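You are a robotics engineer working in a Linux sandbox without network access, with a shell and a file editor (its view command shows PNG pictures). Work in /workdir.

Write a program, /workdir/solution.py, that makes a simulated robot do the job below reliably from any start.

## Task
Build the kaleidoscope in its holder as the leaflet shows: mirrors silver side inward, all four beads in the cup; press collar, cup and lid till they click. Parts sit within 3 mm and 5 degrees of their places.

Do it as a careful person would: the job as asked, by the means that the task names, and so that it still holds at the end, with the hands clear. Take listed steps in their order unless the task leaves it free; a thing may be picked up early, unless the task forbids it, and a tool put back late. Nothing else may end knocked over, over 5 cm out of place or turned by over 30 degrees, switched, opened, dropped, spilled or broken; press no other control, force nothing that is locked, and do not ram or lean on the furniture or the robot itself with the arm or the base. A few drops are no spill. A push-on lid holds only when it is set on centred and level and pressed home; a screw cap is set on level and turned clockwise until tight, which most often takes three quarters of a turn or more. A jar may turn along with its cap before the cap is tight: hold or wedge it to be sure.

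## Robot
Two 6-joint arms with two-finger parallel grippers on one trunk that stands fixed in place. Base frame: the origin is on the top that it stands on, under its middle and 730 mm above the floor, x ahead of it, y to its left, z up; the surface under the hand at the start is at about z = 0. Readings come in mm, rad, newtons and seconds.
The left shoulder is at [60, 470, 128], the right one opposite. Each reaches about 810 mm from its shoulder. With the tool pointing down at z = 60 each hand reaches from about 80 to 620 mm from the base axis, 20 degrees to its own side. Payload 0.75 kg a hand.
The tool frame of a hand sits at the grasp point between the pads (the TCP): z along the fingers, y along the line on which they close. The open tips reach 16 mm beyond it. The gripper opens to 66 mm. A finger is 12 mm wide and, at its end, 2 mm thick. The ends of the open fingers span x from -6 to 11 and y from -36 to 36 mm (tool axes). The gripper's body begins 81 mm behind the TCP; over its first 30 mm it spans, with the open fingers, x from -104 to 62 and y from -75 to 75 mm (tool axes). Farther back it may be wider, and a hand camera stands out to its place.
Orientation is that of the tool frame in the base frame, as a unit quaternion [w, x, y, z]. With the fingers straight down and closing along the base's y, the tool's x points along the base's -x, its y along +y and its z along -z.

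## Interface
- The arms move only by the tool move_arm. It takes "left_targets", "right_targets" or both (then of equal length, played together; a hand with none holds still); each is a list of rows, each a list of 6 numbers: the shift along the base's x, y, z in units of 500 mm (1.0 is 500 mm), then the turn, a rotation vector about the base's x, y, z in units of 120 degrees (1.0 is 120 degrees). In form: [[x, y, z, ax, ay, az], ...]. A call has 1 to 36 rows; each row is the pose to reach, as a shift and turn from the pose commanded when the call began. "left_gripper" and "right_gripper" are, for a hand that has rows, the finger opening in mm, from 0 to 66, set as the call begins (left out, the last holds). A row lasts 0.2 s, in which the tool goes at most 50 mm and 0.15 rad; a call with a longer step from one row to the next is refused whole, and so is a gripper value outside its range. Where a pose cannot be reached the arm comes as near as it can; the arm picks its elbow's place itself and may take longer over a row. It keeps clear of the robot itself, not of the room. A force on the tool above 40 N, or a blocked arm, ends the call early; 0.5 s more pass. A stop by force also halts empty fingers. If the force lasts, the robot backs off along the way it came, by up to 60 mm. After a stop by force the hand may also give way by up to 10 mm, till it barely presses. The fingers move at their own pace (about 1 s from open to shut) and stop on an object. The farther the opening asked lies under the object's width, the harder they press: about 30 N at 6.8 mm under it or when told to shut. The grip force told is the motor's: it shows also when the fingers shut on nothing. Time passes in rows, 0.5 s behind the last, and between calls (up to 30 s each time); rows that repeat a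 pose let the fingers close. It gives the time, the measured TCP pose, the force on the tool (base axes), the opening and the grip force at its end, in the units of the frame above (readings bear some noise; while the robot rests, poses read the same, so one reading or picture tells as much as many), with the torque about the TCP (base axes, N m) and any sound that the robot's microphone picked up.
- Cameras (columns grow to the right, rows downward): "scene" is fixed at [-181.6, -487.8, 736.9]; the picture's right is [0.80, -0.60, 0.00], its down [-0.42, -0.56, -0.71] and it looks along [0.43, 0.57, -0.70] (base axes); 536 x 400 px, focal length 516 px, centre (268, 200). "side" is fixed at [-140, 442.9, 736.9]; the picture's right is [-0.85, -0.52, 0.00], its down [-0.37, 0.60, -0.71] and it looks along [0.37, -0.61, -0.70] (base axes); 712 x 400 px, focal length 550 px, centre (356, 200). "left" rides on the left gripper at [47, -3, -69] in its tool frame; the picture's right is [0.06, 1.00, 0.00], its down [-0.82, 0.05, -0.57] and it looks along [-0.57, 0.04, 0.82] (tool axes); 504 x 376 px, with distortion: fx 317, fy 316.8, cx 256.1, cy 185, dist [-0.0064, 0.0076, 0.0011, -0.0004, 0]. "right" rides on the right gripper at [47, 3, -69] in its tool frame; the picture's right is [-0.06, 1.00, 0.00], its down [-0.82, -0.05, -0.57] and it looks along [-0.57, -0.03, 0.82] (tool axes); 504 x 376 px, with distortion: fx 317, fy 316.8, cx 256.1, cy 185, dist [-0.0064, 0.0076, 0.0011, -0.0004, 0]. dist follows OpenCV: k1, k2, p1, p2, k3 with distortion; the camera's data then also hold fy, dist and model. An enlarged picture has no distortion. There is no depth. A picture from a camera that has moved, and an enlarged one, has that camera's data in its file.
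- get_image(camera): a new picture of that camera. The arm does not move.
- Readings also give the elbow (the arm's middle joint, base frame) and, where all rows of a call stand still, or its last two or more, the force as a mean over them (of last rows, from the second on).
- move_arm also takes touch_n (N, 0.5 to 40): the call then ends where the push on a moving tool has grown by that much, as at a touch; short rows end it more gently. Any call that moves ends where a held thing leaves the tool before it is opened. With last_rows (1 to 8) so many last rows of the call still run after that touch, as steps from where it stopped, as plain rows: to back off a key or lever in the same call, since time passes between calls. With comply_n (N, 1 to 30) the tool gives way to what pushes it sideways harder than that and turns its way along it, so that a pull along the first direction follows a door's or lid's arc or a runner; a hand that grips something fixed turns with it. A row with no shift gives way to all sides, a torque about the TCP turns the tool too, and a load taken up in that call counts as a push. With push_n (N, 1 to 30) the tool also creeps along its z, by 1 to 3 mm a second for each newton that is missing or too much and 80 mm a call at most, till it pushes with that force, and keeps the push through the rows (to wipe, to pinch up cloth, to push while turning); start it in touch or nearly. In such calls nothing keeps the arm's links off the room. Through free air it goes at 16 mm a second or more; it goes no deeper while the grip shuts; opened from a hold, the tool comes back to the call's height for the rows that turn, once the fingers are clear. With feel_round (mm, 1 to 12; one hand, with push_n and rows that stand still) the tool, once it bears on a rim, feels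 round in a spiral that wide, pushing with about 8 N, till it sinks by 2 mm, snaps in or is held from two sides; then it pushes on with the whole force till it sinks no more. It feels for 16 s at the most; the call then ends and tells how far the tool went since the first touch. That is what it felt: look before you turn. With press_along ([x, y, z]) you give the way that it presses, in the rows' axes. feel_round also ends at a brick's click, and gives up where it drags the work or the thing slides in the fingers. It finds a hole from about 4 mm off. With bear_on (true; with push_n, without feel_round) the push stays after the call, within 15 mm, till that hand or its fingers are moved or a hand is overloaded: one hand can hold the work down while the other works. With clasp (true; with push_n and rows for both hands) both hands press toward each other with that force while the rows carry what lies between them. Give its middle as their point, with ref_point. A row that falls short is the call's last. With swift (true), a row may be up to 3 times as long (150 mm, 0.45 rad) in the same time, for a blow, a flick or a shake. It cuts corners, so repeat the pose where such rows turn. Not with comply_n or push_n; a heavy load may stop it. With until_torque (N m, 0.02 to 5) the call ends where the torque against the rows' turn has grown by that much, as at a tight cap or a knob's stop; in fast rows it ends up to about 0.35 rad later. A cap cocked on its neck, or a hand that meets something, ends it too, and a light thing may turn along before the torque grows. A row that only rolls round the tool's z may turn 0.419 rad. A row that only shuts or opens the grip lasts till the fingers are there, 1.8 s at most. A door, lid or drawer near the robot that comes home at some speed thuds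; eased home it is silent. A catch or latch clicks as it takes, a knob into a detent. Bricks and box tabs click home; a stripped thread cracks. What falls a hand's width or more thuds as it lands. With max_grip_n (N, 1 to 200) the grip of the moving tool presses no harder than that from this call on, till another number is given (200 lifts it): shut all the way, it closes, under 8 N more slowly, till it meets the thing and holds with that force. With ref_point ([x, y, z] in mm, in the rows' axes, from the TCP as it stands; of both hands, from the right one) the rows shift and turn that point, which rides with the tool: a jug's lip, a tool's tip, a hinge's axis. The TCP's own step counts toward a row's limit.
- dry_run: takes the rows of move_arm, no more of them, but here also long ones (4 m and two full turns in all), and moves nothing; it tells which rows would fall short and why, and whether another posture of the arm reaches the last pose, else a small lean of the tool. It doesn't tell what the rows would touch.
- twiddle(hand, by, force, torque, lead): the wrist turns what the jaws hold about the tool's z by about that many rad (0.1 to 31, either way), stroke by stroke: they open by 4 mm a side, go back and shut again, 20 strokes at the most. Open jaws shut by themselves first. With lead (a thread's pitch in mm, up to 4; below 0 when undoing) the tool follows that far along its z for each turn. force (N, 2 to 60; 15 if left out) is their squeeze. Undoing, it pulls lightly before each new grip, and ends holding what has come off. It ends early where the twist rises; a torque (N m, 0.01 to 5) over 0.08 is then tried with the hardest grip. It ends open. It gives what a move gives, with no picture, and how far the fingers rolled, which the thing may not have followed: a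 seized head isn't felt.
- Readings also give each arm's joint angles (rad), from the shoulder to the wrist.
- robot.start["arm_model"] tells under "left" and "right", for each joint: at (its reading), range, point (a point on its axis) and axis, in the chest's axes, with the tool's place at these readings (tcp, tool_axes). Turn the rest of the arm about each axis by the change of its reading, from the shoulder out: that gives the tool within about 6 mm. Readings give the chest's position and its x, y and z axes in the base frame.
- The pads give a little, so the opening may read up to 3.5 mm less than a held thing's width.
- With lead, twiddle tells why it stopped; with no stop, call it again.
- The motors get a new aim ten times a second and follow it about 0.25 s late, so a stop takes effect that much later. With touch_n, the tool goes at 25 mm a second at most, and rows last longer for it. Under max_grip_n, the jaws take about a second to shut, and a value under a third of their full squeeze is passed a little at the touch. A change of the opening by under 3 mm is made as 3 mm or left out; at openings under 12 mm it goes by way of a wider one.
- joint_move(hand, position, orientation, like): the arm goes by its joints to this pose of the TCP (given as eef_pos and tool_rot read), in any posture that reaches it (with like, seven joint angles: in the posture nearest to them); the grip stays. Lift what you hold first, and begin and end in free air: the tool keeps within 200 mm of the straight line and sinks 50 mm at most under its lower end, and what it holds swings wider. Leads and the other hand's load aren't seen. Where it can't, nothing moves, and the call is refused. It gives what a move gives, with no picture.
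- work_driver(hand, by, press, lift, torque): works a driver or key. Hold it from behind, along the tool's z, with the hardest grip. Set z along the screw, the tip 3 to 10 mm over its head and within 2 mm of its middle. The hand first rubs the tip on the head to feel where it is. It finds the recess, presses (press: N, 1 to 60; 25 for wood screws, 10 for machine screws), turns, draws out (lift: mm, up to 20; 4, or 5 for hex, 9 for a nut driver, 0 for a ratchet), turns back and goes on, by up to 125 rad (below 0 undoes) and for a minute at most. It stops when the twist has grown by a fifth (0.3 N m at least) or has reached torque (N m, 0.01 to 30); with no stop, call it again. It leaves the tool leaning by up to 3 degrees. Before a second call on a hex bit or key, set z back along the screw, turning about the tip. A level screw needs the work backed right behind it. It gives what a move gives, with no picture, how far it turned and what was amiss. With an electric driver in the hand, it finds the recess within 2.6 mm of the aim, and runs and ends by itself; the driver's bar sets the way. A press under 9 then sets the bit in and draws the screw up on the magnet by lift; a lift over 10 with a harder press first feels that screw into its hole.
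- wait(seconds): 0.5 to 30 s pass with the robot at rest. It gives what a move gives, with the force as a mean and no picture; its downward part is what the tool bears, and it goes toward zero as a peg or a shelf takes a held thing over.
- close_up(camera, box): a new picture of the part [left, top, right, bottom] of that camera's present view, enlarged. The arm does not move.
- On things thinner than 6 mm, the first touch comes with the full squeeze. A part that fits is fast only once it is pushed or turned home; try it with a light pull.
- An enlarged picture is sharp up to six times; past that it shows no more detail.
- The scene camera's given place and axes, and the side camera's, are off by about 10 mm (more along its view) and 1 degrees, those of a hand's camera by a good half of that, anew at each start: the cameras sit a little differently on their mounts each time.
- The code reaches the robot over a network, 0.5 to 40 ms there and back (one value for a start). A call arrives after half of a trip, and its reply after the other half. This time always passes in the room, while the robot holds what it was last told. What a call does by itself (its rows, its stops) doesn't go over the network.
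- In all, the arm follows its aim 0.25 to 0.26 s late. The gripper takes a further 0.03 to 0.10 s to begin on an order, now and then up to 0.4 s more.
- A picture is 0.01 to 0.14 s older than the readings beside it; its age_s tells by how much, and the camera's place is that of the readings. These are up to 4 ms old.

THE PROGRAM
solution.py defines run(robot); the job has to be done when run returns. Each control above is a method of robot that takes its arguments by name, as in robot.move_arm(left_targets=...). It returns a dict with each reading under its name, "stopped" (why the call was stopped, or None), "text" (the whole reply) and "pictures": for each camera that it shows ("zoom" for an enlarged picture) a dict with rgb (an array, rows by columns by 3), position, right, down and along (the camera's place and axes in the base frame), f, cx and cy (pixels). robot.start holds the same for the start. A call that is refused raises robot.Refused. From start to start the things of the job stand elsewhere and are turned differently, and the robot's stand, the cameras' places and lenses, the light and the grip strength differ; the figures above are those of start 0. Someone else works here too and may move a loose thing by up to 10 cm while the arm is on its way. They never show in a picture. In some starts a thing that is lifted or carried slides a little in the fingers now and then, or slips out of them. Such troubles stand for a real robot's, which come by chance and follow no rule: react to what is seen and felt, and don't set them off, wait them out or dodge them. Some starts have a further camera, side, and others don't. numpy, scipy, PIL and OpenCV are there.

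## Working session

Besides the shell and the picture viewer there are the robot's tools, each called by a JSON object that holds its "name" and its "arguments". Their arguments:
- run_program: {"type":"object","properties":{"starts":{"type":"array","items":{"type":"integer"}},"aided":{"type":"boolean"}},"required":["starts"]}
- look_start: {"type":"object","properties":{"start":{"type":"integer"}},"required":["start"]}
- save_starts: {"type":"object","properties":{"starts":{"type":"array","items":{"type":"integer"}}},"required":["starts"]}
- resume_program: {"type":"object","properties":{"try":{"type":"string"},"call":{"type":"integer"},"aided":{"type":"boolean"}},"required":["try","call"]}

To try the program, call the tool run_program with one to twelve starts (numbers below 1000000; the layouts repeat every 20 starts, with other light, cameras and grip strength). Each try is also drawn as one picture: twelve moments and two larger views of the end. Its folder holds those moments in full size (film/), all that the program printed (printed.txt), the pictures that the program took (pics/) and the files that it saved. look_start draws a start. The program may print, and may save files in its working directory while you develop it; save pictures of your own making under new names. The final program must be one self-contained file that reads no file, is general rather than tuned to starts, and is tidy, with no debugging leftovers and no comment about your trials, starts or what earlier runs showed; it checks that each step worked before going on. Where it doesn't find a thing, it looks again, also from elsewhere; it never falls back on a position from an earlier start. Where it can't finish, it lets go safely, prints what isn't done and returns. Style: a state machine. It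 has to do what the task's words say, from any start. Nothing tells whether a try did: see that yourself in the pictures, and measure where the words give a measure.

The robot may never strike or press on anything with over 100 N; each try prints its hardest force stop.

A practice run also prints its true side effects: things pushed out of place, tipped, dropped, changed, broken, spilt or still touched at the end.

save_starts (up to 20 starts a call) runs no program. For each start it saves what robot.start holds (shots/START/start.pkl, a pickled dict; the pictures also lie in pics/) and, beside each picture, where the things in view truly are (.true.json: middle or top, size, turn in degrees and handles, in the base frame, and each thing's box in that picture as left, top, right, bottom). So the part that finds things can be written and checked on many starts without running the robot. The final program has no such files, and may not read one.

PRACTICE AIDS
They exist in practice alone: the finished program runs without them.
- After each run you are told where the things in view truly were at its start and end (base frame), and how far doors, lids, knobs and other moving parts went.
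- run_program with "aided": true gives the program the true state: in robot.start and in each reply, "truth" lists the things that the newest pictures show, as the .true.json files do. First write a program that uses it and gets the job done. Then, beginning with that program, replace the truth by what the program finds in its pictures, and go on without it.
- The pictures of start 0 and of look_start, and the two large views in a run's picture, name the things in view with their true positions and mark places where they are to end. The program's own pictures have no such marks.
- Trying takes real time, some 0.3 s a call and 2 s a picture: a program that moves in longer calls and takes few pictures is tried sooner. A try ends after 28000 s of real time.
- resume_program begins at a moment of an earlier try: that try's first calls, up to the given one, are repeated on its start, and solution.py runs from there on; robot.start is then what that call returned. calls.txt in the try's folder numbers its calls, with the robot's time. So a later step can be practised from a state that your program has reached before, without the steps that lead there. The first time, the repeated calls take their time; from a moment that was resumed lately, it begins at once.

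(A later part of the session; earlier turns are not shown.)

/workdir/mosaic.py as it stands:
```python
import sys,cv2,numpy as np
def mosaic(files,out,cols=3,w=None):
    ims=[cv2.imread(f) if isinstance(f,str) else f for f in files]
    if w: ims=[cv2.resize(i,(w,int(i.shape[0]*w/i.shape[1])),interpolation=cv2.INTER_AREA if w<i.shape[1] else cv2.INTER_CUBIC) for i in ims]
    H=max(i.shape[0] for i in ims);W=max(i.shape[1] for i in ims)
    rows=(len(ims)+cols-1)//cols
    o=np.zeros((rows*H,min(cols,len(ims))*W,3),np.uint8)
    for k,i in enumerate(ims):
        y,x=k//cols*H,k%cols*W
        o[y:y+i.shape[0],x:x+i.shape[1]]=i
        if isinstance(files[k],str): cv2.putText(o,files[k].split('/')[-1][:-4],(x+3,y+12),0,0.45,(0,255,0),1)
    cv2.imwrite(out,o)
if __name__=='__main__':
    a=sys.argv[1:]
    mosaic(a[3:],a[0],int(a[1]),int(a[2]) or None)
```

```bash
cd /workdir && cat src/a_geometry.py src/b_edges.py src/c_kit.py
```

```text
"""Builds the bead kaleidoscope: mirrors, collar, cup, beads, lid.

The arms' readings are off by degrees, so every picture of a hand camera is fitted to a model of
the kit. Those fits train a model of each arm's true pose, and all fine moves are aimed with it.
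Lengths are in mm, angles in rad, and a pose is a 4 x 4 matrix.
"""
import copy
from collections import namedtuple

import cv2
import numpy as np
from scipy.spatial.transform import Rotation

X, Y, Z = np.eye(3)
DEG = np.pi / 180


# ---------------------------------------------------------------- geometry

def unit(v):
    v = np.asarray(v, float)
    return v / np.maximum(np.linalg.norm(v, axis=-1, keepdims=True), 1e-12)


def rot(vector):
    return cv2.Rodrigues(np.array(vector, float))[0]


def rotvec(matrix):
    return Rotation.from_matrix(matrix).as_rotvec()


def pose(position=(0, 0, 0), rotation=np.eye(3)):
    out = np.eye(4)
    out[:3, :3], out[:3, 3] = rotation, position
    return out


def inv(a):
    return pose(-a[:3, :3].T @ a[:3, 3], a[:3, :3].T)


def carry(a, points):
    return np.asarray(points, float) @ a[:3, :3].T + a[:3, 3]


def shifted(a, shift):
    return pose(a[:3, 3] + shift, a[:3, :3])


def nudged(a, step):
    """The pose after a shift and a turn about its own origin, both in the outer axes."""
    return pose(a[:3, 3] + step[:3], rot(step[3:6]) @ a[:3, :3])


def gap(a, b):
    """The step that nudges b to a."""
    return np.r_[a[:3, 3] - b[:3, 3], rotvec(a[:3, :3] @ b[:3, :3].T)]


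def swing(a, b):
    """The least rotation that takes direction a to direction b."""
    axis = np.cross(unit(a), unit(b))
    return rot(unit(axis) * np.arctan2(np.linalg.norm(axis), unit(a) @ unit(b)))


def angle_between(a, b):
    return float(np.arccos(np.clip(unit(a) @ unit(b), -1, 1)))


def heading(angle):
    angle = np.asarray(angle, float)
    return np.stack([np.cos(angle), np.sin(angle), 0 * angle], -1)


def weights(shift, turn):
    """Information matrix of a pose known to that many mm and rad (one number or three each)."""
    return np.diag(1 / np.r_[np.broadcast_to(shift, 3), np.broadcast_to(turn, 3)] ** 2.0)


def moved_weights(info, offset):
    """The same information about a pose whose origin lies that far from the present one."""
    slope = np.eye(6)
    slope[:3, 3:] = np.cross(offset, np.eye(3)).T
    return slope.T @ info @ slope


# ---------------------------------------------------------------- fitting edge models to pictures

# Samples of a model's edges: place, direction, a vector across the edge, and the least change of
# log colour that is expected across it (a direction in RGB, zero for any change).
Edges = namedtuple("Edges", "point along across colour tag")
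Fit = namedtuple("Fit", "pose info found share error")

BLUER = np.array([-1.0, 0.0, 1.0])
BRIGHTER = np.ones(3) / 3
ANY = np.zeros(3)


def join(parts):
    return Edges(*(np.concatenate(column) for column in zip(*parts)))


def pick(edges, keep):
    return Edges(*(column[keep] for column in edges))


def make_edges(point, along, across, colour, tag):
    spread = [np.broadcast_to(np.asarray(v, float), point.shape) for v in (along, across, colour)]
    return Edges(point, *spread, np.full(len(point), tag))


def line(a, b, across, colour=ANY, step=4.0, tag=0):
    a, b = np.asarray(a, float), np.asarray(b, float)
    count = max(2, int(np.linalg.norm(b - a) / step))
    share = (np.arange(count)[:, None] + 0.5) / count
    return make_edges(a + share * (b - a), unit(b - a), across, colour, tag)


def ring(radius, z, colour=ANY, count=72, tag=0):
    out = heading((np.arange(count) + 0.5) * 2 * np.pi / count)
    return make_edges(radius * out + z * Z, np.cross(Z, out), out, colour, tag)


def faces_eye(edges, eye):
    return np.sum((eye - edges.point) * edges.across, 1) > 0


def cylinder_outline(radius, low, high, eye, colour=ANY, count=72, step=3.0, tag=0):
    """The outline of an upright cylinder seen from above: far top rim, near foot and flanks."""
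    top, foot = ring(radius, high, colour, count, tag), ring(radius, low, colour, count, tag + 1)
    parts = [pick(top, ~faces_eye(top, eye)), pick(foot, faces_eye(foot, eye))]
    distance = np.hypot(eye[0], eye[1])
    if distance > 1.15 * radius:
        for side in (-1, 1):
            out = heading(np.arctan2(eye[1], eye[0]) + side * np.arccos(radius / distance))
            parts.append(line(radius * out + low * Z, radius * out + high * Z, out, colour, step, tag + 2))
    return join(parts)


def box_outline(low, high, eye, colour, step=3.0, blank=None):
    """The border of a box's faces that the eye sees; the face with the normal blank does not count."""
    middle, half = (np.asarray(high, float) + low) / 2, (np.asarray(high, float) - low) / 2
    normals = np.r_[np.eye(3), -np.eye(3)]
    shown = [(eye - middle) @ n > half @ np.abs(n) and not np.array_equal(n, blank) for n in normals]
    parts = []
    for face, face_shown in zip(normals, shown):
        for beside, beside_shown in zip(normals, shown):
            if face_shown and not beside_shown and face @ beside == 0:
                centre, along = middle + half * (face + beside), half * np.cross(face, beside)
                parts.append(line(centre - along, centre + along, beside, colour, min(step, np.linalg.norm(along) / 2)))
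    return join(parts)


def behind_cylinder(points, eye, centre, radius, low, high):
    """Which points an upright cylinder hides from the eye."""
    ray = eye - points
    rise = np.where(np.abs(ray[:, 2]) < 1e-6, 1e-6, ray[:, 2])
    ends = np.sort([(low - points[:, 2]) / rise, (high - points[:, 2]) / rise], 0).clip(0, 1)
    start = points[:, :2] - np.asarray(centre)[:2]
    nearest = -np.sum(start * ray[:, :2], 1) / np.maximum(np.sum(ray[:, :2] ** 2, 1), 1e-9)
    passing = start + nearest.clip(*ends)[:, None] * ray[:, :2]
    return (ends[1] > ends[0]) & (np.linalg.norm(passing, axis=1) < radius)


def behind_box(points, eye, low, high):
    ray = eye - points
    ray = np.where(np.abs(ray) < 1e-6, 1e-6, ray)
    ends = np.sort([(np.asarray(low) - points) / ray, (np.asarray(high) - points) / ray], 0)
    return np.maximum(ends[0].max(1), 0) < np.minimum(ends[1].min(1), 1)


class View:
    """A picture without distortion, and the pose of its camera (x right, y down, z along)."""

    def __init__(self, picture):
        rgb = picture["rgb"]
        self.f, self.cx, self.cy = picture["f"], picture["cx"], picture["cy"]
        if picture.get("dist") is not None:
            lens = np.array([[self.f, 0, self.cx], [0, picture["fy"], self.cy], [0, 0, 1]])
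            ideal = np.array([[self.f, 0, self.cx], [0, self.f, self.cy], [0, 0, 1]])
            maps = cv2.initUndistortRectifyMap(lens, np.array(picture["dist"]), None, ideal,
                                               rgb.shape[1::-1], cv2.CV_32FC1)
            rgb = cv2.remap(rgb, *maps, cv2.INTER_LINEAR, borderMode=cv2.BORDER_REPLICATE)
        self.rgb = rgb.astype(np.float32)
        self.height, self.width = rgb.shape[:2]
        axes = np.array([picture[k] for k in ("right", "down", "along")]).T
        self.pose = pose(picture["position"], Rotation.from_matrix(axes).as_matrix())
        self.free = np.ones(rgb.shape[:2], np.uint8)

    def pixels(self, local):
        """Pixels of points given in the camera's axes; a pixel's middle has whole numbers."""
        depth = np.maximum(local[..., 2:], 1.0)
        return self.f * local[..., :2] / depth + (self.cx - 0.5, self.cy - 0.5)

    def project(self, points):
        return self.pixels(carry(inv(self.pose), points))

    def rays(self, pixels):
        flat = (np.asarray(pixels, float) - (self.cx - 0.5, self.cy - 0.5)) / self.f
        return unit(np.concatenate([flat, np.ones_like(flat[..., :1])], -1)) @ self.pose[:3, :3].T

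    def on_level(self, pixels, z):
        rays = self.rays(pixels)
        return self.pose[:3, 3] + rays * (z - self.pose[2, 3]) / np.minimum(rays[..., 2:], -1e-3)

    def sees(self, pixels, margin=3):
        u, v = pixels[..., 0], pixels[..., 1]
        inside = (u > margin) & (u < self.width - 1 - margin) & (v > margin) & (v < self.height - 1 - margin)
        rows, columns = v.clip(0, self.height - 1).astype(int), u.clip(0, self.width - 1).astype(int)
        return inside & (self.free[rows, columns] > 0)


def sample(image, pixels):
    flat = np.asarray(pixels, np.float32).reshape(-1, pixels.shape[-2], 2)
    out = [cv2.remap(image, some, None, cv2.INTER_LINEAR, borderMode=cv2.BORDER_REPLICATE)
           for some in np.array_split(flat, len(flat) // 30000 + 1)]
    return np.concatenate(out).reshape(pixels.shape[:-1] + image.shape[2:])


def log_colour(rgb):
    return np.log(np.maximum(rgb, 0) + 12)


def edges_in_view(model, place, view):
    """The model's edge samples that the view shows, with their pixels and normals there."""
    local = inv(view.pose) @ place
    edges = model(inv(local)[:3, 3])
    points = carry(local, edges.point)
    pixels = view.pixels(points)
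    along = view.pixels(carry(local, edges.point + 0.1 * edges.along)) - pixels
    across = view.pixels(carry(local, edges.point + 0.1 * edges.across)) - pixels
    normals = unit(along)[:, ::-1] * (1, -1)
    normals *= np.where(np.sum(normals * across, 1) < 0, -1, 1)[:, None]
    keep = (points[:, 2] > 15) & view.sees(pixels) & (np.linalg.norm(along, axis=1) * points[:, 2] > 0.015 * view.f)
    return pick(edges, keep), pixels[keep], normals[keep]


def edge_candidates(view, edges, pixels, normals, reach, contrast, most=4):
    """Offsets along each normal, in pixels, of the steps in the picture that may be that edge."""
    reach = int(np.ceil(reach)) + 4
    offsets = np.arange(-reach, reach + 1.0)
    beside = np.arange(-3, 4.0)[:, None, None, None] * (normals[:, ::-1] * (1, -1))[:, None]
    spots = pixels[:, None] + offsets[:, None] * normals[:, None]
    profile = sample(view.rgb, spots + beside).mean(0)
    slope = np.zeros_like(profile)
    slope[:, 2:-2] = (2 * (profile[:, 3:-1] - profile[:, 1:-3]) + profile[:, 4:] - profile[:, :-4]) / 3
    size = np.linalg.norm(slope, axis=2) / np.sqrt(3)
    change = log_colour(profile[:, 6:] + profile[:, 5:-1]) - log_colour(profile[:, :-6] + profile[:, 1:-5])
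    fitting = np.where(edges.colour.any(1)[:, None], np.sum(change * edges.colour[:, None], 2), 1.0)
    middle, before, after = size[:, 3:-3], size[:, 2:-4], size[:, 4:-2]
    peak = (middle > before) & (middle >= after) & (middle > contrast) & (fitting > 0.012 * contrast)
    peak &= view.sees(spots[:, 3:-3])
    strength = np.where(peak, np.sqrt(middle) * np.minimum(fitting, 0.3), 0)
    where = offsets[3:-3] + 0.5 * (before - after) / np.minimum(before - 2 * middle + after, -1e-6)
    best = np.argsort(-strength, 1)[:, :most]
    strength = np.take_along_axis(strength, best, 1)
    return np.take_along_axis(where, best, 1), strength / np.maximum(strength[:, :1], 1e-9)


def edge_rows(view, place, points, normals):
    """Each sample's pixel position along its normal, and its slope with a nudge of the pose."""
    arms = points @ place[:3, :3].T
    local = carry(inv(view.pose), arms + place[:3, 3])
    pull = np.c_[normals, -np.sum(normals * local[:, :2], 1) / local[:, 2]] * view.f / local[:, 2:]
    pull = pull @ view.pose[:3, :3].T
    return np.sum(view.pixels(local) * normals, 1), np.c_[pull, np.cross(arms, pull)]


def fit_pose(model, views, guess, prior, reaches=(8, 3), contrast=6.0, anchor=None):
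    """The pose at which a model's edges lie best on those of the views.

    model gives the edges seen from an eye in its own axes; prior is the information on anchor.
    """
    place, anchor = guess, guess if anchor is None else anchor
    info, misses = prior, np.zeros(0)
    for reach in reaches:
        seen = []
        for view in views:
            edges, pixels, normals = edges_in_view(model, place, view)
            if len(pixels):
                offsets, strength = edge_candidates(view, edges, pixels, normals, reach, contrast)
                seen.append((view, edges.point, normals, offsets + np.sum(pixels * normals, 1)[:, None], strength))
        if not seen:
            return Fit(place, prior, 0, 0.0, np.inf)
        for blur in np.geomspace(reach / 2, max(0.6, reach / 5), 5):
            info, pull, misses = prior.copy(), prior @ gap(anchor, place), []
            for view, points, normals, targets, strength in seen:
                at, rows = edge_rows(view, place, points, normals)
                off = targets - at[:, None]
                belief = strength * np.exp(-0.5 * (off / blur) ** 2)
                belief /= belief.sum(1, keepdims=True) + 0.03
                scale = 1 / max(blur, 1.0) ** 2
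                info += scale * rows.T @ (rows * belief.sum(1)[:, None])
                pull += scale * rows.T @ np.sum(belief * off, 1)
                misses.append(np.where(strength > 0, np.abs(off), np.inf).min(1))
            place = nudged(place, np.linalg.solve(info, pull))
    misses = np.concatenate(misses)
    close = misses[misses < 1.2]
    error = float(np.sqrt(np.mean(close ** 2))) if len(close) else np.inf
    return Fit(place, info - prior, len(close), len(close) / len(misses), error)


def slope_maps(view, blur):
    """The slopes of log colour to the right and downward."""
    smooth = log_colour(cv2.GaussianBlur(view.rgb, (0, 0), blur))
    return [cv2.Sobel(smooth, cv2.CV_32F, *order, scale=blur * 2.5 / 8) for order in ((1, 0), (0, 1))]


def aim_candidates(model, place, view, span, twist, count=3):
    """Turns of the camera, up to span across its view and twist about it, that match the model best."""
    edges, pixels, normals = edges_in_view(model, place, view)
    if len(pixels) < 20:
        return []
    keep = np.unique(np.linspace(0, len(pixels) - 1, 220).astype(int))
    edges, normals = pick(edges, keep), normals[keep]
    local = carry(inv(view.pose) @ place, edges.point)
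    across = np.arange(-span, span + 1e-6, 3.0 / view.f)
    turns = np.stack(np.meshgrid(across, across, np.arange(-twist, twist + 1e-6, 1.25 * DEG)), -1).reshape(-1, 3)
    maps, scores = slope_maps(view, 2.5), []
    for some in np.array_split(turns, len(turns) // 2000 + 1):
        spots = view.pixels(np.einsum("tij,nj->tni", Rotation.from_rotvec(some).as_matrix(), local))
        change = sum(np.einsum("tnc,nc->tn", sample(m, spots), edges.colour * normals[:, [k]]) for k, m in enumerate(maps))
        scores.append(np.sum(change.clip(-0.1, 0.3) * view.sees(spots), 1))
    scores, out = np.concatenate(scores), []
    for _ in range(count):
        best = turns[np.argmax(scores)]
        out.append(view.pose @ pose(rotation=rot(-best)))
        scores[np.linalg.norm((turns - best) * (1, 1, 0.4), axis=1) < 12 / view.f] = -np.inf
    return out


# ---------------------------------------------------------------- the kit
# Kit axes: the origin is on the table under the holder, z is up and the mirror stands lie toward +y.

BOARD_LOW, BOARD_HIGH = np.array([-120.0, -230.0, 0.0]), np.array([80.0, 230.0, 12.0])
MAT_LOW, MAT_HIGH = np.array([-112.5, -222.7, 12.0]), np.array([72.6, -46.4, 12.15])
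BOARD_TOP = BOARD_HIGH[2]
HOLDER_RADIUS, HOLDER_TOP = 36.25, 38.0
TUBE_RADIUS, TUBE_BORE, TUBE_TOP = 25.15, 22.55, 103.9
STANDS = [np.array([30.0, y, BOARD_TOP]) for y in (75, 135, 195)]
STAND_LOW, STAND_HIGH = np.array([-8.5, -20.3, 0.0]), np.array([8.5, 20.3, 20.4])
LEAFLET_FOOT, LEAFLET_LEAN = 135.0, 0.55
AREA_LOW, AREA_HIGH = np.array([-230.0, -380.0]), np.array([170.0, 380.0])


def rectangle_sides(low, high):
    corners = np.array([[low[0], low[1], 0], [high[0], low[1], 0], [high[0], high[1], 0], [low[0], high[1], 0]])
    return zip(corners, np.roll(corners, -1, 0), (-Y, X, Y, -X))


def kit_edges(eye, capped=False):
    """Board, mat, stands, holder and tube; a capped tube does not show its rim."""
    parts = []
    for a, b, out in rectangle_sides(BOARD_LOW, BOARD_HIGH):
        near = (eye - a) @ out > 0
        parts.append(line(a + BOARD_TOP * Z, b + BOARD_TOP * Z, out, -BRIGHTER if near else BLUER - 0.3 * Z, 5))
        if near:
            parts.append(line(a, b, out, BLUER, 8))
    for a, b, out in rectangle_sides(MAT_LOW, MAT_HIGH):
        parts.append(line(a + Z * MAT_HIGH[2], b + Z * MAT_HIGH[2], out, (BRIGHTER - BLUER) / 3, 4))
    for stand in STANDS:
        outline = box_outline(stand + STAND_LOW, stand + STAND_HIGH, eye, BRIGHTER)
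        parts.append(pick(outline, outline.point[:, 2] < BOARD_TOP + STAND_HIGH[2] - 0.1))
    flat = join(parts)
    hidden = behind_cylinder(flat.point, eye, (0, 0), HOLDER_RADIUS + 2, 0, HOLDER_TOP + 2)
    for stand in STANDS:
        hidden |= behind_box(flat.point, eye, stand + STAND_LOW + 0.2, stand + STAND_HIGH - 0.2)
    low = join([pick(flat, ~hidden), cylinder_outline(HOLDER_RADIUS, BOARD_TOP, HOLDER_TOP, eye, BRIGHTER)])
    low = pick(low, ~behind_cylinder(low.point, eye, (0, 0), TUBE_RADIUS + 2, 0, TUBE_TOP + 2))
    tube = cylinder_outline(TUBE_RADIUS, HOLDER_TOP + 4, TUBE_TOP, eye, -BLUER)
    edges = join([low, pick(tube, tube.tag != 1), ring(TUBE_BORE, TUBE_TOP, BLUER)])
    if capped:
        edges = pick(edges, ~behind_cylinder(edges.point, eye, (0, 0), 30, 86, 150))
    return edges


def search_kit(view):
    """The kit's pose in the view's outer axes, by a search over the reachable part of the table."""
    maps = slope_maps(view, max(2.0, 5.0 * view.f / np.linalg.norm(view.pose[:3, 3] - 200 * X)))
    places = np.stack(np.meshgrid(np.arange(90, 420, 8.0), np.arange(-240, 241, 8.0), [0.0]), -1).reshape(-1, 3)
    eye, found = view.pose[:3, 3] - 200 * X, []
    for yaw in np.arange(-180, 180, 3) * DEG:
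        turn = rot(Z * yaw)
        edges = kit_edges(eye @ turn)
        edges = pick(edges, np.arange(len(edges.tag)) % 6 == 0)
        points = places[:, None] + edges.point @ turn.T
        pixels = view.project(points)
        middle = len(places) // 2
        along = unit(view.project(points[middle] + edges.along @ turn.T) - pixels[middle])
        across = view.project(points[middle] + edges.across @ turn.T) - pixels[middle]
        normals = along[:, ::-1] * (1, -1)
        normals *= np.sign(np.sum(normals * across, 1))[:, None]
        change = sum(np.einsum("tnc,nc->tn", sample(m, pixels), edges.colour * normals[:, [k]]) for k, m in enumerate(maps))
        scores = np.sum(change.clip(-0.05, 0.3) * view.sees(pixels), 1)
        found.append((scores.max(), pose(places[scores.argmax()], turn)))
    found.sort(key=lambda item: -item[0])
    fits = [fit_pose(kit_edges, [view], guess, weights((30, 30, 12), (1.5 * DEG, 1.5 * DEG, 5 * DEG)), (12, 6, 3))
            for _, guess in found[:5]]
    return max(fits, key=lambda fit: fit.found)


# ---------------------------------------------------------------- the hand
# Tip axes: the tool's axes, with the origin midway between the ends of the fingers.

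TIP = pose((3.1, 0, 16))
FINGER_OUTER = np.array([4.92, 1.8, 0.14]), np.array([0.2, 0.444, -1])
FINGER_INNER = np.array([-4.92, -0.09, -0.1]), np.array([-0.363, 0.102, -1])


def finger_corners(opening, side, outer, inner):
    """A finger's outline: back along its outer edge, the two corners of its end, back along its inner edge."""
    corners = [FINGER_OUTER[0] + outer * FINGER_OUTER[1], FINGER_OUTER[0], FINGER_OUTER[0] * (1, 0, 1),
               FINGER_INNER[0], FINGER_INNER[0] + inner * FINGER_INNER[1]]
    return (np.array(corners) + Y * opening / 2) * (1, side, 1)


def finger_edges(opening):
    parts = []
    for side in (-1, 1):
        a, b, c, d, e = finger_corners(opening, side, 36, 50)
        parts += [line(a, b + 0.04 * (a - b), X, BRIGHTER, 1.0),
                  line(c + 0.1 * (d - c), d + 0.1 * (c - d), -side * Y, BRIGHTER, 0.4),
                  line(d + 0.06 * (e - d), e, -side * Y, BRIGHTER, 1.3)]
    return join(parts)


def fit_mount(views, opening, nominal):
    """The camera's true pose in tip axes, from the fingers, which stay dark in all views."""
    view = copy.copy(views[0])
    view.rgb, view.pose, view.free = np.max([v.rgb for v in views], 0), nominal, np.ones_like(view.free)
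    edges = finger_edges(opening)
    shown, _, normals = edges_in_view(lambda eye: edges, np.eye(4), view)
    across, deep = np.arange(-15, 15.1, 0.75), np.arange(-24, 24.1, 1.5)
    shifts = np.stack(np.meshgrid(across, across, deep), -1).reshape(-1, 3) @ nominal[:3, :3].T
    maps, scores = [m.mean(2) for m in slope_maps(view, 2.0)], []
    for some in np.array_split(shifts, 8):
        spots = view.project(some[:, None] + shown.point[::3])
        scores.append(sum(sample(m, spots) * normals[::3, k] for k, m in enumerate(maps)).clip(-0.1, 0.5).sum(1))
    guess = pose(shifts[np.concatenate(scores).argmax()])
    fit = fit_pose(lambda eye: edges, [view], guess, weights(20, 0.5 * DEG), (6, 3, 2), anchor=np.eye(4))
    return inv(fit.pose) @ nominal, fit
```

```bash
cd /workdir && cat src/e_parts.py src/f_plan.py; cat dev/trace.py dv.py
```

```text
# ---------------------------------------------------------------- the parts
# A part's axes: the origin is in the middle of its foot and z is up; a mirror's silver side faces -x.

Kind = namedtuple("Kind", "name radius height edges contrast rings")
MIRROR_LOW, MIRROR_HIGH = np.array([-1.2, -15.1, 0.0]), np.array([1.2, 15.1, 102.0])


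def seen_through(edges, eye, radius, z):
    """The samples that a round opening at height z does not hide."""
    share = (z - edges.point[:, 2]) / (eye[2] - edges.point[:, 2])
    passing = edges.point + share[:, None] * (eye - edges.point)
    return pick(edges, (share <= 0) | (np.hypot(passing[:, 0], passing[:, 1]) < radius))


def can_edges(radius, low, high, eye, colour=ANY):
    top = ring(radius, high)
    return join([cylinder_outline(radius, low, high, eye, colour), pick(top, faces_eye(top, eye))])


def collar_edges(eye):
    inner = join([ring(26.8, 36), ring(21.5, 26), ring(21.5, 10)])
    return join([can_edges(28.65, 0, 36, eye, BLUER), seen_through(seen_through(inner, eye, 26.9, 36), eye, 21.4, 25.9)])


def cup_edges(eye):
    return join([can_edges(25.1, 0.8, 29, eye), ring(22.05, 30), ring(22.05, 3.9)])


def lid_edges(eye):
    return join([can_edges(28.65, 0, 11, eye), ring(25.5, 9)])


def mirror_edges(eye):
    return box_outline(MIRROR_LOW, MIRROR_HIGH, eye, -BLUER, 2, blank=-X)


COLLAR = Kind("collar", 28.65, 36.0, collar_edges, 4.0, [(28.0, 36), (21.5, 26)])
CUP = Kind("cup", 25.1, 30.0, cup_edges, 2.0, [(23.6, 29.5), (22.5, 3)])
LID = Kind("lid", 28.65, 12.0, lid_edges, 2.0, [(28.4, 10)])
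MIRROR = Kind("mirror", 15.1, 102.0, mirror_edges, 4.0, [])
BEAD = Kind("bead", 8.2, 15.0, None, 0.0, [])

# Least and greatest log ratios of red to green, then of blue to green.
BEAD_COLOURS = {"red": (0.72, 9, -0.75, 0.2), "green": (-9, -0.2, -9, -0.55),
                "orange": (0.56, 1.2, -9, -0.78), "purple": (0.3, 9, 0.25, 9)}


def off_board(spots):
    """How far outside the board's rim spots lie (below zero on the board), and which way is out."""
    middle, half = (BOARD_HIGH + BOARD_LOW)[:2] / 2, (BOARD_HIGH - BOARD_LOW)[:2] / 2
    local = spots[..., :2] - middle
    beyond = np.abs(local) - half
    outside = beyond.max(-1, keepdims=True) > 0
    way = unit(np.where(outside, beyond.clip(0), beyond == beyond.max(-1, keepdims=True)) * np.sign(local))
    return np.where(outside[..., 0], np.linalg.norm(beyond.clip(0), axis=-1), beyond.max(-1)), way


def resting(radius, spots):
    """Feet and axes of a round part at these spots: on the board, on the table, or leaning between them."""
    out, way = off_board(spots)
    slant = np.maximum(radius + out, BOARD_TOP + 5)
    for _ in range(3):
        slant = np.maximum(radius + out / np.sqrt(1 - (BOARD_TOP / slant) ** 2), BOARD_TOP + 5)
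    sine = BOARD_TOP / slant
    upright = np.broadcast_to(Z, (len(out), 3))
    cases = [(out < 2, BOARD_TOP + 0 * out, upright), (out > radius - 2, 0 * out, upright),
             ((out > -5) & (slant < 2 * radius), radius * sine, np.c_[way * sine[:, None], np.sqrt(1 - sine ** 2)])]
    return (np.concatenate([np.c_[spots[:, :2], z][fits] for fits, z, _ in cases]),
            np.concatenate([axes[fits] for fits, _, axes in cases]))


def grid(low, high, step):
    return np.stack(np.meshgrid(np.arange(low[0], high[0], step), np.arange(low[1], high[1], step)), -1).reshape(-1, 2)


def edge_grain(view, blur):
    """The way that edges run around each pixel, weak or strong, as the cosine and sine of twice its angle."""
    right, down = slope_maps(view, 0.9)
    scale = 1 / (np.sum(right ** 2 + down ** 2, 2) + 0.015 ** 2)
    grain = np.dstack([np.sum(right ** 2 - down ** 2, 2) * scale, 2 * np.sum(right * down, 2) * scale])
    return cv2.GaussianBlur(grain, (0, 0), blur)


def ring_scores(kind, views, feet, axes, count=18):
    """How well the views show the part's rings, all the way round, at each of these places."""
    first = unit(np.cross(axes, X))
    angles = np.arange(count)[:, None] * 2 * np.pi / count
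    out = np.cos(angles) * first[:, None] + np.sin(angles) * np.cross(axes, first)[:, None]
    total, seen = np.zeros((2, len(feet), len(kind.rings), count))
    for view in views:
        near = np.linalg.norm(view.project(feet) - (view.cx, view.cy), axis=1) < 0.7 * view.width
        if not near.any():
            continue
        grain = edge_grain(view, 1.3 * max(1.0, view.f / np.median(np.linalg.norm(feet[near] - view.pose[:3, 3], axis=1))))
        for k, (radius, z) in enumerate(kind.rings):
            pixels = view.project((feet + z * axes)[near, None] + radius * out[near])
            u, v = np.moveaxis(unit(np.roll(pixels, 1, 1) - np.roll(pixels, -1, 1)), -1, 0)
            found, shown = sample(grain, pixels), view.sees(pixels)
            total[near, k] += (found[..., 0] * (v * v - u * u) - found[..., 1] * 2 * u * v) * shown
            seen[near, k] += shown
    scores = np.sort((total / (seen + 0.5)).reshape(len(feet), -1), 1)
    return scores[:, scores.shape[1] // 9:scores.shape[1] * 2 // 3].mean(1)


def best_apart(spots, scores, apart, count):
    """Indices of the best spots that lie at least that far apart."""
    scores, out = scores.copy(), []
    while len(out) < count and scores.max(initial=0) > 0:
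        out.append(scores.argmax())
        scores[np.linalg.norm(spots[:, :2] - spots[out[-1], :2], axis=1) < apart] = 0
    return out


def hooked(kind, middle):
    """Feet and axes of a part that leans over a corner of the board, with its middle near this spot."""
    corner = np.where(middle[:2] > (BOARD_LOW + BOARD_HIGH)[:2] / 2, BOARD_HIGH[:2], BOARD_LOW[:2])
    if np.linalg.norm(middle[:2] - corner) > kind.radius + 6:
        return np.zeros((2, 0, 3))
    turns = np.arctan2(*np.sign(corner)[::-1]) + np.arange(-60, 61, 12) * DEG
    axes = np.array([np.sin(lean) * way + np.cos(lean) * Z for lean in np.arange(12, 29, 4) * DEG for way in heading(turns)])
    spots = grid(middle[:2] - 4.5, middle[:2] + 4.6, 1.5)
    feet = [np.c_[spots - axis[:2] * kind.height / 2, np.full(len(spots), kind.radius * np.hypot(*axis[:2]))] for axis in axes]
    return np.concatenate(feet), np.repeat(axes, len(spots), 0)


def fit_round(kind, views, middle):
    """The pose of a collar, cup or lid that rests near this spot, and how well it fits; no pose where it is not."""
    reach = 3.0 * max(1.0, views[-1].f / views[-1].pose[2, 3])
    feet, axes = resting(kind.radius, grid(middle[:2] - 12, middle[:2] + 12.1, 1.0))
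    level = axes[:, 2] == 1
    best = (None, 0.0)
    for feet, axes, lean in ((feet[level], axes[level], 0.2), (feet[~level], axes[~level], 1.5), (*hooked(kind, middle), 2.5)):
        scores = ring_scores(kind, views, feet, axes) if len(feet) else np.zeros(0)
        for k in best_apart(feet, scores, 2.5, 3):
            fit = fit_pose(kind.edges, views, pose(feet[k], swing(Z, axes[k])), weights((3, 3, lean / 2), lean * DEG),
                           (reach, 2), kind.contrast)
            worth = fit.share - 0.01 * lean
            if fit.found >= 70 and worth > max(best[1], 0.48):
                best = (fit.pose, worth)
    return best


def find_round(kind, views, taken):
    """The pose of a collar, cup or lid anywhere on the table, or None; taken lists where other things are."""
    feet, axes = resting(kind.radius, grid(AREA_LOW, AREA_HIGH, 3.0))
    scores = ring_scores(kind, views, feet, axes)
    middles = feet + axes * kind.height / 2
    for middle, radius in taken:
        scores[np.linalg.norm(middles[:, :2] - middle[:2], axis=1) < radius + kind.radius - 8] = 0
    fits = [fit_round(kind, views, middles[k]) for k in best_apart(middles, scores, 10, 3)]
    return max(fits, key=lambda fit: fit[1], default=[None])[0]


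def colour_blobs(view, colour):
    """Rays to the middles of the patches of a bead's colour, and their radii as angles."""
    logs = np.log(cv2.GaussianBlur(view.rgb, (0, 0), 1.0) + 4)
    red, blue, limits = logs[..., 0] - logs[..., 1], logs[..., 2] - logs[..., 1], BEAD_COLOURS[colour]
    mask = (red > limits[0]) & (red < limits[1]) & (blue > limits[2]) & (blue < limits[3]) & (logs.max(2) > 3.3)
    mask = cv2.morphologyEx(mask.astype(np.uint8), cv2.MORPH_CLOSE, np.ones((3, 3), np.uint8))
    hulls = [cv2.moments(cv2.convexHull(c)) for c in cv2.findContours(mask, cv2.RETR_EXTERNAL, cv2.CHAIN_APPROX_SIMPLE)[0]]
    blobs = np.array([(m["m10"] / m["m00"], m["m01"] / m["m00"], m["m00"]) for m in hulls if m["m00"] > 20]).reshape(-1, 3)
    rays = view.rays(blobs[:, :2])
    return rays, (np.sqrt(blobs[:, 2] / np.pi) + 0.7) / view.f * (rays @ view.pose[:3, 2]) ** 1.5


def find_bead(colour, views, levels, allowed):
    """The pose of the bead that the views agree on, with its foot at one of the levels, or None."""
    sightings = []
    for view in views:
        for ray, size in zip(*colour_blobs(view, colour)):
            for level in levels:
                distance = (level + BEAD.height / 2 - view.pose[2, 3]) / min(ray[2], -1e-3)
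                foot, ratio = view.pose[:3, 3] + distance * ray - Z * BEAD.height / 2, size * distance / BEAD.radius
                if 0.6 < ratio < 1.4 and allowed(foot):
                    sightings.append((foot, np.exp(-0.5 * ((ratio - 1) / 0.2) ** 2)))
    best, best_score = None, 0.25
    for foot, _ in sightings:
        near = [(spot, worth) for spot, worth in sightings if np.linalg.norm(spot - foot) < 5]
        shown = sum(view.sees(view.project(foot + Z * BEAD.height / 2), 8) for view in views)
        score = sum(worth for _, worth in near) / (max(shown, len(near)) + 1.2)
        if score > best_score:
            best, best_score = pose(np.average([s for s, _ in near], 0, [w ** 3 for _, w in near])), score
    return best


def on_table(foot):
    """Whether a bead's foot at this height agrees with what lies under it."""
    out = off_board(foot)[0]
    inside = np.all(foot[:2] > AREA_LOW) and np.all(foot[:2] < AREA_HIGH)
    return inside and (out < 2 if foot[2] > BOARD_TOP / 2 else out > BEAD.radius - 4)


def fit_held(kind, view, held):
    """The pose in tip axes of a part between the fingers, or None; the view is in tip axes too."""
    prior = moved_weights(weights((4, 1, 4), np.array([1.5, 6, 1.5]) * DEG), held[:3, 3])
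    fits = []
    for aside, deeper, turn in sorted(np.ndindex(3, 3, 3), key=np.count_nonzero):
        slide = pose(np.array([0, -5, 5])[[aside, 0, deeper]], rot(Y * (0, -7, 7)[turn] * DEG))
        fits.append(fit_pose(kind.edges, [view], slide @ held, prior, (14, 6, 3), kind.contrast))
        if fits[0].share > 0.8:
            break
    best = max(fits, key=lambda fit: fit.found)
    return best.pose if best.found > 40 and best.share > 0.45 else None


def hide(view, kind, place):
    """Masks a part in a view."""
    if kind is MIRROR:
        points = box_points(MIRROR_LOW - 1, MIRROR_HIGH + 1, 200)
    else:
        points = np.r_[ring(kind.radius + 1.5, -1).point, ring(kind.radius + 1.5, kind.height + 1).point]
    cv2.fillPoly(view.free, [cv2.convexHull(view.project(carry(place, points)).round().astype(np.int32))], 0)


# ---------------------------------------------------------------- choosing a grasp

DOWN = np.diag([-1.0, 1.0, -1.0])
Grasp = namedtuple("Grasp", "arm pick put opening")


class Part:
    """A thing to build in: where it lies now, if that is known, and where it is to sit."""

    def __init__(self, name, kind, seat, place=None):
        self.name, self.kind, self.seat, self.place = name, kind, seat, place
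        self.built, self.tries = False, 0

    def middle(self):
        return carry(self.place, Z * self.kind.height / 2)


def box_points(low, high, step):
    spans = [np.linspace(a, b, int((b - a) / step) + 2) for a, b in zip(low, high)]
    return np.unique(np.stack(np.meshgrid(*spans), -1).reshape(-1, 3), axis=0)


# The rail, the two cameras and the wrist, in tip axes.
BODY_POINTS = np.concatenate([box_points((-32, -76, -127), (32, 76, -97), 12), box_points((-108, -26, -140), (-32, 26, -97), 13),
                              box_points((28, -24, -127), (62, 24, -80), 12), box_points((-45, -45, -230), (45, 45, -150), 30)])


def finger_points(opening):
    corners = np.array([finger_corners(opening, side, back, back)[[0, 4]]
                        for side in (-1, 1) for back in (0, 5, 10, 17, 25, 35, 47, 60, 75, 90)])
    front, rear = corners[:, 0], corners[:, 1]
    rear = np.c_[np.maximum(rear[:, 0], -30), rear[:, 1:]]
    return np.concatenate([front, rear, np.c_[front[:, 0], rear[:, 1:]], np.c_[rear[:, 0], front[:, 1:]],
                           np.c_[(front[:, 0] + rear[:, 0]) / 2, front[:, 1:]]])


def from_prism(aside, above):
    """The distance from an upright prism, given the distances beside and above it; below zero inside."""
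    return np.hypot(aside.clip(0), above.clip(0)) + np.maximum(aside, above).clip(None, 0)


def from_post(points, place, radius, top):
    local = carry(inv(place), points)
    return from_prism(np.hypot(local[:, 0], local[:, 1]) - radius, local[:, 2] - top)


def from_block(points, place, half):
    beyond = np.abs(carry(inv(place), points)) - half
    return from_prism(from_prism(beyond[:, 0], beyond[:, 1]), beyond[:, 2])


def from_floor(points):
    return np.minimum(points[:, 2], from_prism(off_board(points)[0], points[:, 2] - BOARD_TOP))


def clearance(tip, opening, parts, trunk):
    """How near the hand comes to the kit, the table, the leaflet, the trunk and these parts."""
    fingers, body = carry(tip, finger_points(opening)), carry(tip, BODY_POINTS)
    points = np.r_[fingers, body]
    gaps = [from_post(points, np.eye(4), TUBE_RADIUS, TUBE_TOP), from_post(points, np.eye(4), HOLDER_RADIUS, HOLDER_TOP),
            from_post(points, trunk, 50, 60), from_post(points, trunk, 25, 400), from_floor(body) - 5,
            (LEAFLET_FOOT + LEAFLET_LEAN * points[:, 2] - points[:, 0]) * 0.87 + 8]
    gaps += [from_block(points, pose(stand), STAND_HIGH) for stand in STANDS]
    for part in parts:
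        if part.kind is MIRROR:
            gaps.append(from_block(points, part.place, MIRROR_HIGH + 4 * X))
        elif part.place is not None:
            gaps.append(from_post(points, part.place, part.kind.radius, part.kind.height))
    return min(distances.min() for distances in gaps)


# For each kind: the height of the fingertips over its foot, and the opening before the grasp.
GRIPS = {"mirror": (92.0, 16.0), "collar": (17.0, 66.0), "cup": (15.0, 62.0), "lid": (2.5, 66.0), "bead": (3.0, 26.0)}


def holds(kind):
    """Poses of the fingertips in a part's axes, each with its pitch about the line on which they close."""
    height = GRIPS[kind.name][0]
    if kind is MIRROR:
        return [(pose(height * Z, rot(Z * side * np.pi / 2) @ DOWN), 0.0) for side in (-1, 1)]
    return [(pose((height + 4) * Z, rot(Z * yaw) @ rot(Y * pitch) @ DOWN) @ pose((4 - 4 * abs(np.sin(pitch))) * Z), pitch)
            for yaw in np.arange(0, 360, 10) * DEG for pitch in np.arange(-36, 37, 6) * DEG]


def put_choices(arm, part, hold, height):
    """Poses of the fingertips that set the part on its seat and that the arm reaches, the easiest first."""
    turns = [0.0] if part.kind is MIRROR else np.arange(0, 360, 30) * DEG
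    choices = []
    for turn in turns:
        put = part.seat @ pose(rotation=rot(Z * turn)) @ hold
        joints = arm.posture_for(pose((*put[:2, 3], height), put[:3, :3]))
        if joints is not None and arm.posture_for(put) is not None:
            choices.append((abs(joints[5]) + 3 * abs(joints[3]) - 2 * min(joints[2], 1.1), put))
    return [put for _, put in sorted(choices, key=lambda choice: choice[0])]


def choose_grasp(part, others, arms, height, reaching=None):
    """The grasp with most room and least lean that an arm can make and carry to the seat at that height."""
    opening, trunk = GRIPS[part.kind.name][1], arms[0].true.base()
    ranked = []
    for hold, pitch in holds(part.kind):
        pick = part.place @ hold
        lean = angle_between(pick[:3, 2], -Z)
        if lean < 40 * DEG:
            room = min(clearance(shifted(pick, part.place[:3, 2] * rise), opening, others, trunk) for rise in (0, 35))
            worth = min(room, 7) + 0.15 * min(room, 16) - 2 * lean - 5 * abs(pitch)
            for arm in arms:
                reach = np.linalg.norm(carry(arm.true.base(), arm.chain.points[0]) - pick[:3, 3])
                stay = 0 if reaching is None else 3 * (arm is not reaching.arm) + np.linalg.norm(gap(pick, reaching.pick)[3:])
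                ranked.append((worth - 0.01 * reach - stay, room, arm, hold, pick))
    for _, room, arm, hold, pick in sorted(ranked, key=lambda item: -item[0]):
        over = pick[:3, 3] + part.place[:3, 2] * 70
        postures = (arm.posture_for(pose(spot, pick[:3, :3])) for spot in (pick[:3, 3], (*over[:2], height)))
        if room > -2 and all(joints is not None and abs(joints[5]) < 2.75 for joints in postures):
            puts = put_choices(arm, part, hold, height)
            if puts:
                return Grasp(arm, pick, puts[0], opening)
    return None


# ================= dev tracing
import pickle, time, traceback
np.set_printoptions(precision=2,suppress=True,linewidth=200)
_F=open('log.txt','w'); VIEWS=[]; JOB=[None]; STOP_AFTER=globals().get('STOP_AFTER')
def L(*a): print(*a,file=_F,flush=True)
def P6(p): return 'None' if p is None else f'{p[:3,3]} z{p[:3,2]/DEG*[1,1,0]}'.replace('  ',' ')
def wrap(owner,name,after):
    f=getattr(owner,name) if not isinstance(owner,dict) else owner[name]
    def g(*a,**k):
        r=f(*a,**k); after(r,*a,**k); return r
    g.__name__=name
    if isinstance(owner,dict): owner[name]=g
    else: setattr(owner,name,g)
N=[0]
def _send(r,arm,places,hold=1,**o):
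    N[0]+=1
    extra=[k for k in arm.reply if 'sound' in k or 'heard' in k]
    if r or 'push_n' in o or extra or 'click' in arm.reply['text'] or 'thud' in arm.reply['text']: L('   !',r,o,[(k,arm.reply[k]) for k in extra],'F',arm.force,'tip',P6(arm.tip()),'w',arm.opening)
    if 'push_n' in o and not getattr(arm,'told',0): arm.told=1; L(repr(arm.reply['text']))
wrap(Arm,'send',_send)
wrap(Arm,'line_to',lambda r,arm,t,**o:L('   line',t[:3,3],'err',gap(arm.tip(),t)[:3],gap(arm.tip(),t)[3:]/DEG,'F',arm.force,r or ''))
_settle=Arm.settle
def settle(arm,t,p,w,tol,rounds=12):
    n=N[0]; e0=carry(arm.tip(),p)-carry(t,p); r=_settle(arm,t,p,w,tol,rounds); L('   settle',N[0]-n,e0,'->',carry(arm.tip(),p)-carry(t,p),r); return r
Arm.settle=settle
wrap(Arm,'grip',lambda r,arm,o,**k:L('   grip',o,'->',arm.opening,arm.reply[arm.hand+'_grasp_force']))
_learn=Arm.learn_from
def learn_from(arm,view,capped=False):
    b=view.pose@inv(arm.mount); f=_learn(arm,view,capped); g=gap(view.pose@inv(arm.mount),b)
    j=JOB[0]; view.hand=arm.hand; view.capped=capped; view.mount=arm.mount; view.held=j.held; view.part=j.part and j.part.name; view.state=getattr(j,'now','')
    VIEWS.append(view); L(f'   learn v{len(VIEWS)-1}',f and (f.found,round(f.share,2)),g[:3],g[3:]/DEG); return f
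Arm.learn_from=learn_from
def _held(r,j,v): v.found=r; L('   held',P6(r))
wrap(Job,'find_held',_held)
def _again(r,j,p,vs): vs[-1].place=r; L('   again',p.name,P6(p.place),'->',P6(r))
wrap(Job,'find_again',_again)
wrap(Job,'find',lambda r,j,p,vs:L('   find',p.name,P6(r)))
def run(robot):
    j=JOB[0]=Job(robot); state=j.calibrate; t0=time.time()
    try:
        while state is not None:
            j.now=state.__name__; L(f'{j.now} {j.part.name if j.part else ""} {j.arm.hand if j.arm else ""} t={j.arm.reply["clock"] if j.arm else 0:.0f} n={N[0]}')
            state=state()
            if STOP_AFTER and STOP_AFTER(j,state): break
    except Unfinished as e: print('Not done:',e); L('UNFINISHED',e)
    except Exception: print(traceback.format_exc()[-700:]); L(traceback.format_exc())
    print('built',[p.name for p in j.parts if p.built][-1:],'tries',[p.tries for p in j.parts],f'{time.time()-t0:.0f}s')
    log=[]
    for v in VIEWS: d=dict(v.__dict__); d['rgb']=v.rgb.round().astype(np.uint8); log.append(d)
    pickle.dump(dict(log=log,start=dict(robot.start),arms={a.hand:dict(mount=a.mount,terms=a.true.terms,stand=a.true.stand,seen=a.true.seen,rest=a.true.rest) for a in j.arms}),open('log.pkl','wb'))
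import glob,pickle,sys,time,os
for f in sorted(glob.glob('/workdir/src/[a-y]_*.py')): exec(compile(open(f).read(),f,'exec'))
np.set_printoptions(precision=2,suppress=True,linewidth=200)
from mosaic import mosaic
def draw(view,items,scale=2,text=''):
    im=cv2.resize(view.rgb.clip(0,255).astype(np.uint8)[:,:,::-1],None,fx=scale,fy=scale,interpolation=cv2.INTER_CUBIC)
    for model,place in items:
        e,px,n=edges_in_view(model,place,view)
        if len(px)==0: continue
        off,st=edge_candidates(view,e,px,n,3,3.0)
        miss=np.where(st>0,np.abs(off),9).min(1)
        for p,m in zip(px,miss):
            cv2.circle(im,tuple(np.round(((p+.5)*scale-.5)*16).astype(int)),12,(0,255,0) if m<1.2 else (0,0,255),-1,cv2.LINE_AA,4)
    cv2.putText(im,text,(3,28),0,0.5,(0,255,255),1)
    return im
def bundle(builder,G,names,groups,iters=(5,3,2,2),prior=None,contrast=6.0,extra=False,verbose=True):
    """groups: list of [views, place]; builder(eye,g). Refines G[names] and each place."""
    prior=weights(30,5*DEG) if prior is None else prior
    for reach in iters:
        n=len(names)+(3 if extra else 0); H=np.eye(n)*0.05; b=np.zeros(n); tags={}; fits=[]
        for gr in groups:
            f=fit_pose(lambda eye:builder(eye,G),gr[0],gr[1],prior,(reach,2),contrast); gr[1]=f.pose; fits.append(f)
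            RR=[];DD=[];OO=[];WW=[]
            for v in gr[0]:
                e,px,nm=edges_in_view(lambda eye:builder(eye,G),gr[1],v)
                if len(px)==0: continue
                off,st=edge_candidates(v,e,px,nm,reach,contrast)
                k=np.argmax(st*np.exp(-.5*(off/(reach/1.5))**2),1); o=off[np.arange(len(k)),k]; ok=st[np.arange(len(k)),k]>0
                at,rows=edge_rows(v,gr[1],e.point,nm); D=np.zeros((len(at),n))
                for j,name in enumerate(names):
                    g=dict(G); g[name]+=1e-5
                    e2,px2,_=edges_in_view(lambda eye:builder(eye,g),gr[1],v)
                    if len(px2)==len(px): D[:,j]=np.sum((px2-px)*nm,1)/1e-5
                if extra: D[:,-3]=np.sum((px-(v.cx,v.cy))*nm,1)/100; D[:,-2:]=nm
                D[np.abs(D).max(1)>1e3]=0
                w=ok/(1+(o/(reach/3))**2)**2
                RR.append(rows);DD.append(D);OO.append(o);WW.append(w)
                for t,a,c in zip(e.tag,o,ok): tags.setdefault(t,[]).append(a if c else np.nan)
            if not RR: continue
            rows,D,o,w=map(np.concatenate,(RR,DD,OO,WW))
            A=np.linalg.inv(rows.T@(rows*w[:,None])+prior); C=D.T@(rows*w[:,None])
            H+=D.T@(D*w[:,None])-C@A@C.T; b+=D.T@(w*o)-C@A@(rows.T@(w*o))
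        d=np.linalg.solve(H,b)
        for j,name in enumerate(names): G[name]+=d[j]
    if verbose:
        sd=0.4*np.sqrt(np.diag(np.linalg.inv(H)))
        print(' '.join(f'{k}={G[k]:.2f}({s:.2f})' for k,s in zip(names,sd)), d[len(names):])
        print(' '.join(f'{t}:n{len(a)},{np.mean(np.abs(a)<1.2):.2f},{np.nanmedian(a):+.2f},{np.nanmedian(np.abs(a)):.2f}|' for t,a in sorted(tags.items())))
    return fits
def load(run):
    D=pickle.load(open(f'/workdir/runs/{run}/log.pkl','rb')); V=[]
    for d in D['log']:
        v=View.__new__(View); v.__dict__.update(d); v.rgb=d['rgb'].astype(np.float32); V.append(v)
    D['views']=V
    return D
def ortho(v,origin,ax,ay,half,res,gain=1.0,grid=5):
    hx,hy=np.broadcast_to(half,2)
    a=np.arange(-hx,hx,1/res); b=np.arange(-hy,hy,1/res)
    P=np.array(origin,float)+a[None,:,None]*np.array(ax,float)-b[:,None,None]*np.array(ay,float)
    im=(255*(sample(v.rgb,v.project(P))*gain/255).clip(0,1)**0.7).astype(np.uint8)[:,:,::-1].copy()
    for g in np.arange(-(hx//grid)*grid,hx,grid):
        for h in np.arange(-(hy//grid)*grid,hy,grid):
            cv2.circle(im,(int((g+hx)*res),int((h+hy)*res)),2 if g==0 or h==0 else 1,(0,255,0),-1)
    return im
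class Fake:
    def __init__(s,start): s.start=start
def recal(D,model=None):
    """relearn both arms from all wide views, tube views first; re-place all views"""
    arms={}
    for h in('left','right'):
        a=Arm(Fake(D['start']),h); d=D['arms'][h]; a.mount=d['mount']; a.true.stand=d['stand']; arms[h]=a
        vs=[v for v in D['views'] if v.hand==h and v.width==504 and v.f<330]
        vs=vs[1:]+vs[:1]
        for v in vs:
            a.place_view(v); a.learn_from(v)
        for v in D['views']:
            if v.hand==h: a.place_view(v)
    D['A']=arms
    return D
def truth_of(D,name):
    O=np.array([t for t in D['truth'] if t['name']=='kaleidoscope tube'][0]['centre'])*(1,1,0)
    return [(np.array(t['centre'])-O,t) for t in D['truth'] if t['name']==name]
def plot(panels,out='pics/m.png',cols=3,size=(480,320)):
    ims=[]
    for title,x,y,*c in panels:
        x,y=np.array(x,float),np.array(y,float); W,H=size; im=np.full((H,W,3),255,np.uint8); c=c[0] if c else np.zeros(len(x),int)
        x0,x1,y0,y1=x.min(),x.max()+1e-9,y.min(),y.max()+1e-9
        U=lambda a:int(40+(a-x0)/(x1-x0)*(W-50)); V=lambda b:int(H-20-(b-y0)/(y1-y0)*(H-40))
        for lo,hi,ax in((x0,x1,0),(y0,y1,1)):
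            st=10**np.floor(np.log10((hi-lo)/2)); st*=1 if (hi-lo)/st<9 else 2
            for g in np.arange(np.ceil(lo/st)*st,hi,st):
                col=(120,)*3 if abs(g)<1e-9 else (220,)*3
                if ax: cv2.line(im,(40,V(g)),(W,V(g)),col); cv2.putText(im,f'{g:.3g}',(0,V(g)+4),0,.38,(0,0,0))
                else: cv2.line(im,(U(g),0),(U(g),H-20),col); cv2.putText(im,f'{g:.3g}',(U(g)-8,H-6),0,.38,(0,0,0))
        pal=[(200,0,0),(0,0,220),(0,150,0),(0,140,220),(160,0,160),(120,120,0)]
        for a,b,k in zip(x,y,c): cv2.circle(im,(U(a),V(b)),2,pal[int(k)%6],-1)
        cv2.putText(im,title,(45,14),0,.5,(0,0,0)); ims.append(im)
    mosaic(ims,out,cols)
RUNS=[f'008_start{s}' for s in range(100,110)]+[f'009_start{s}' for s in range(110,120)]
```

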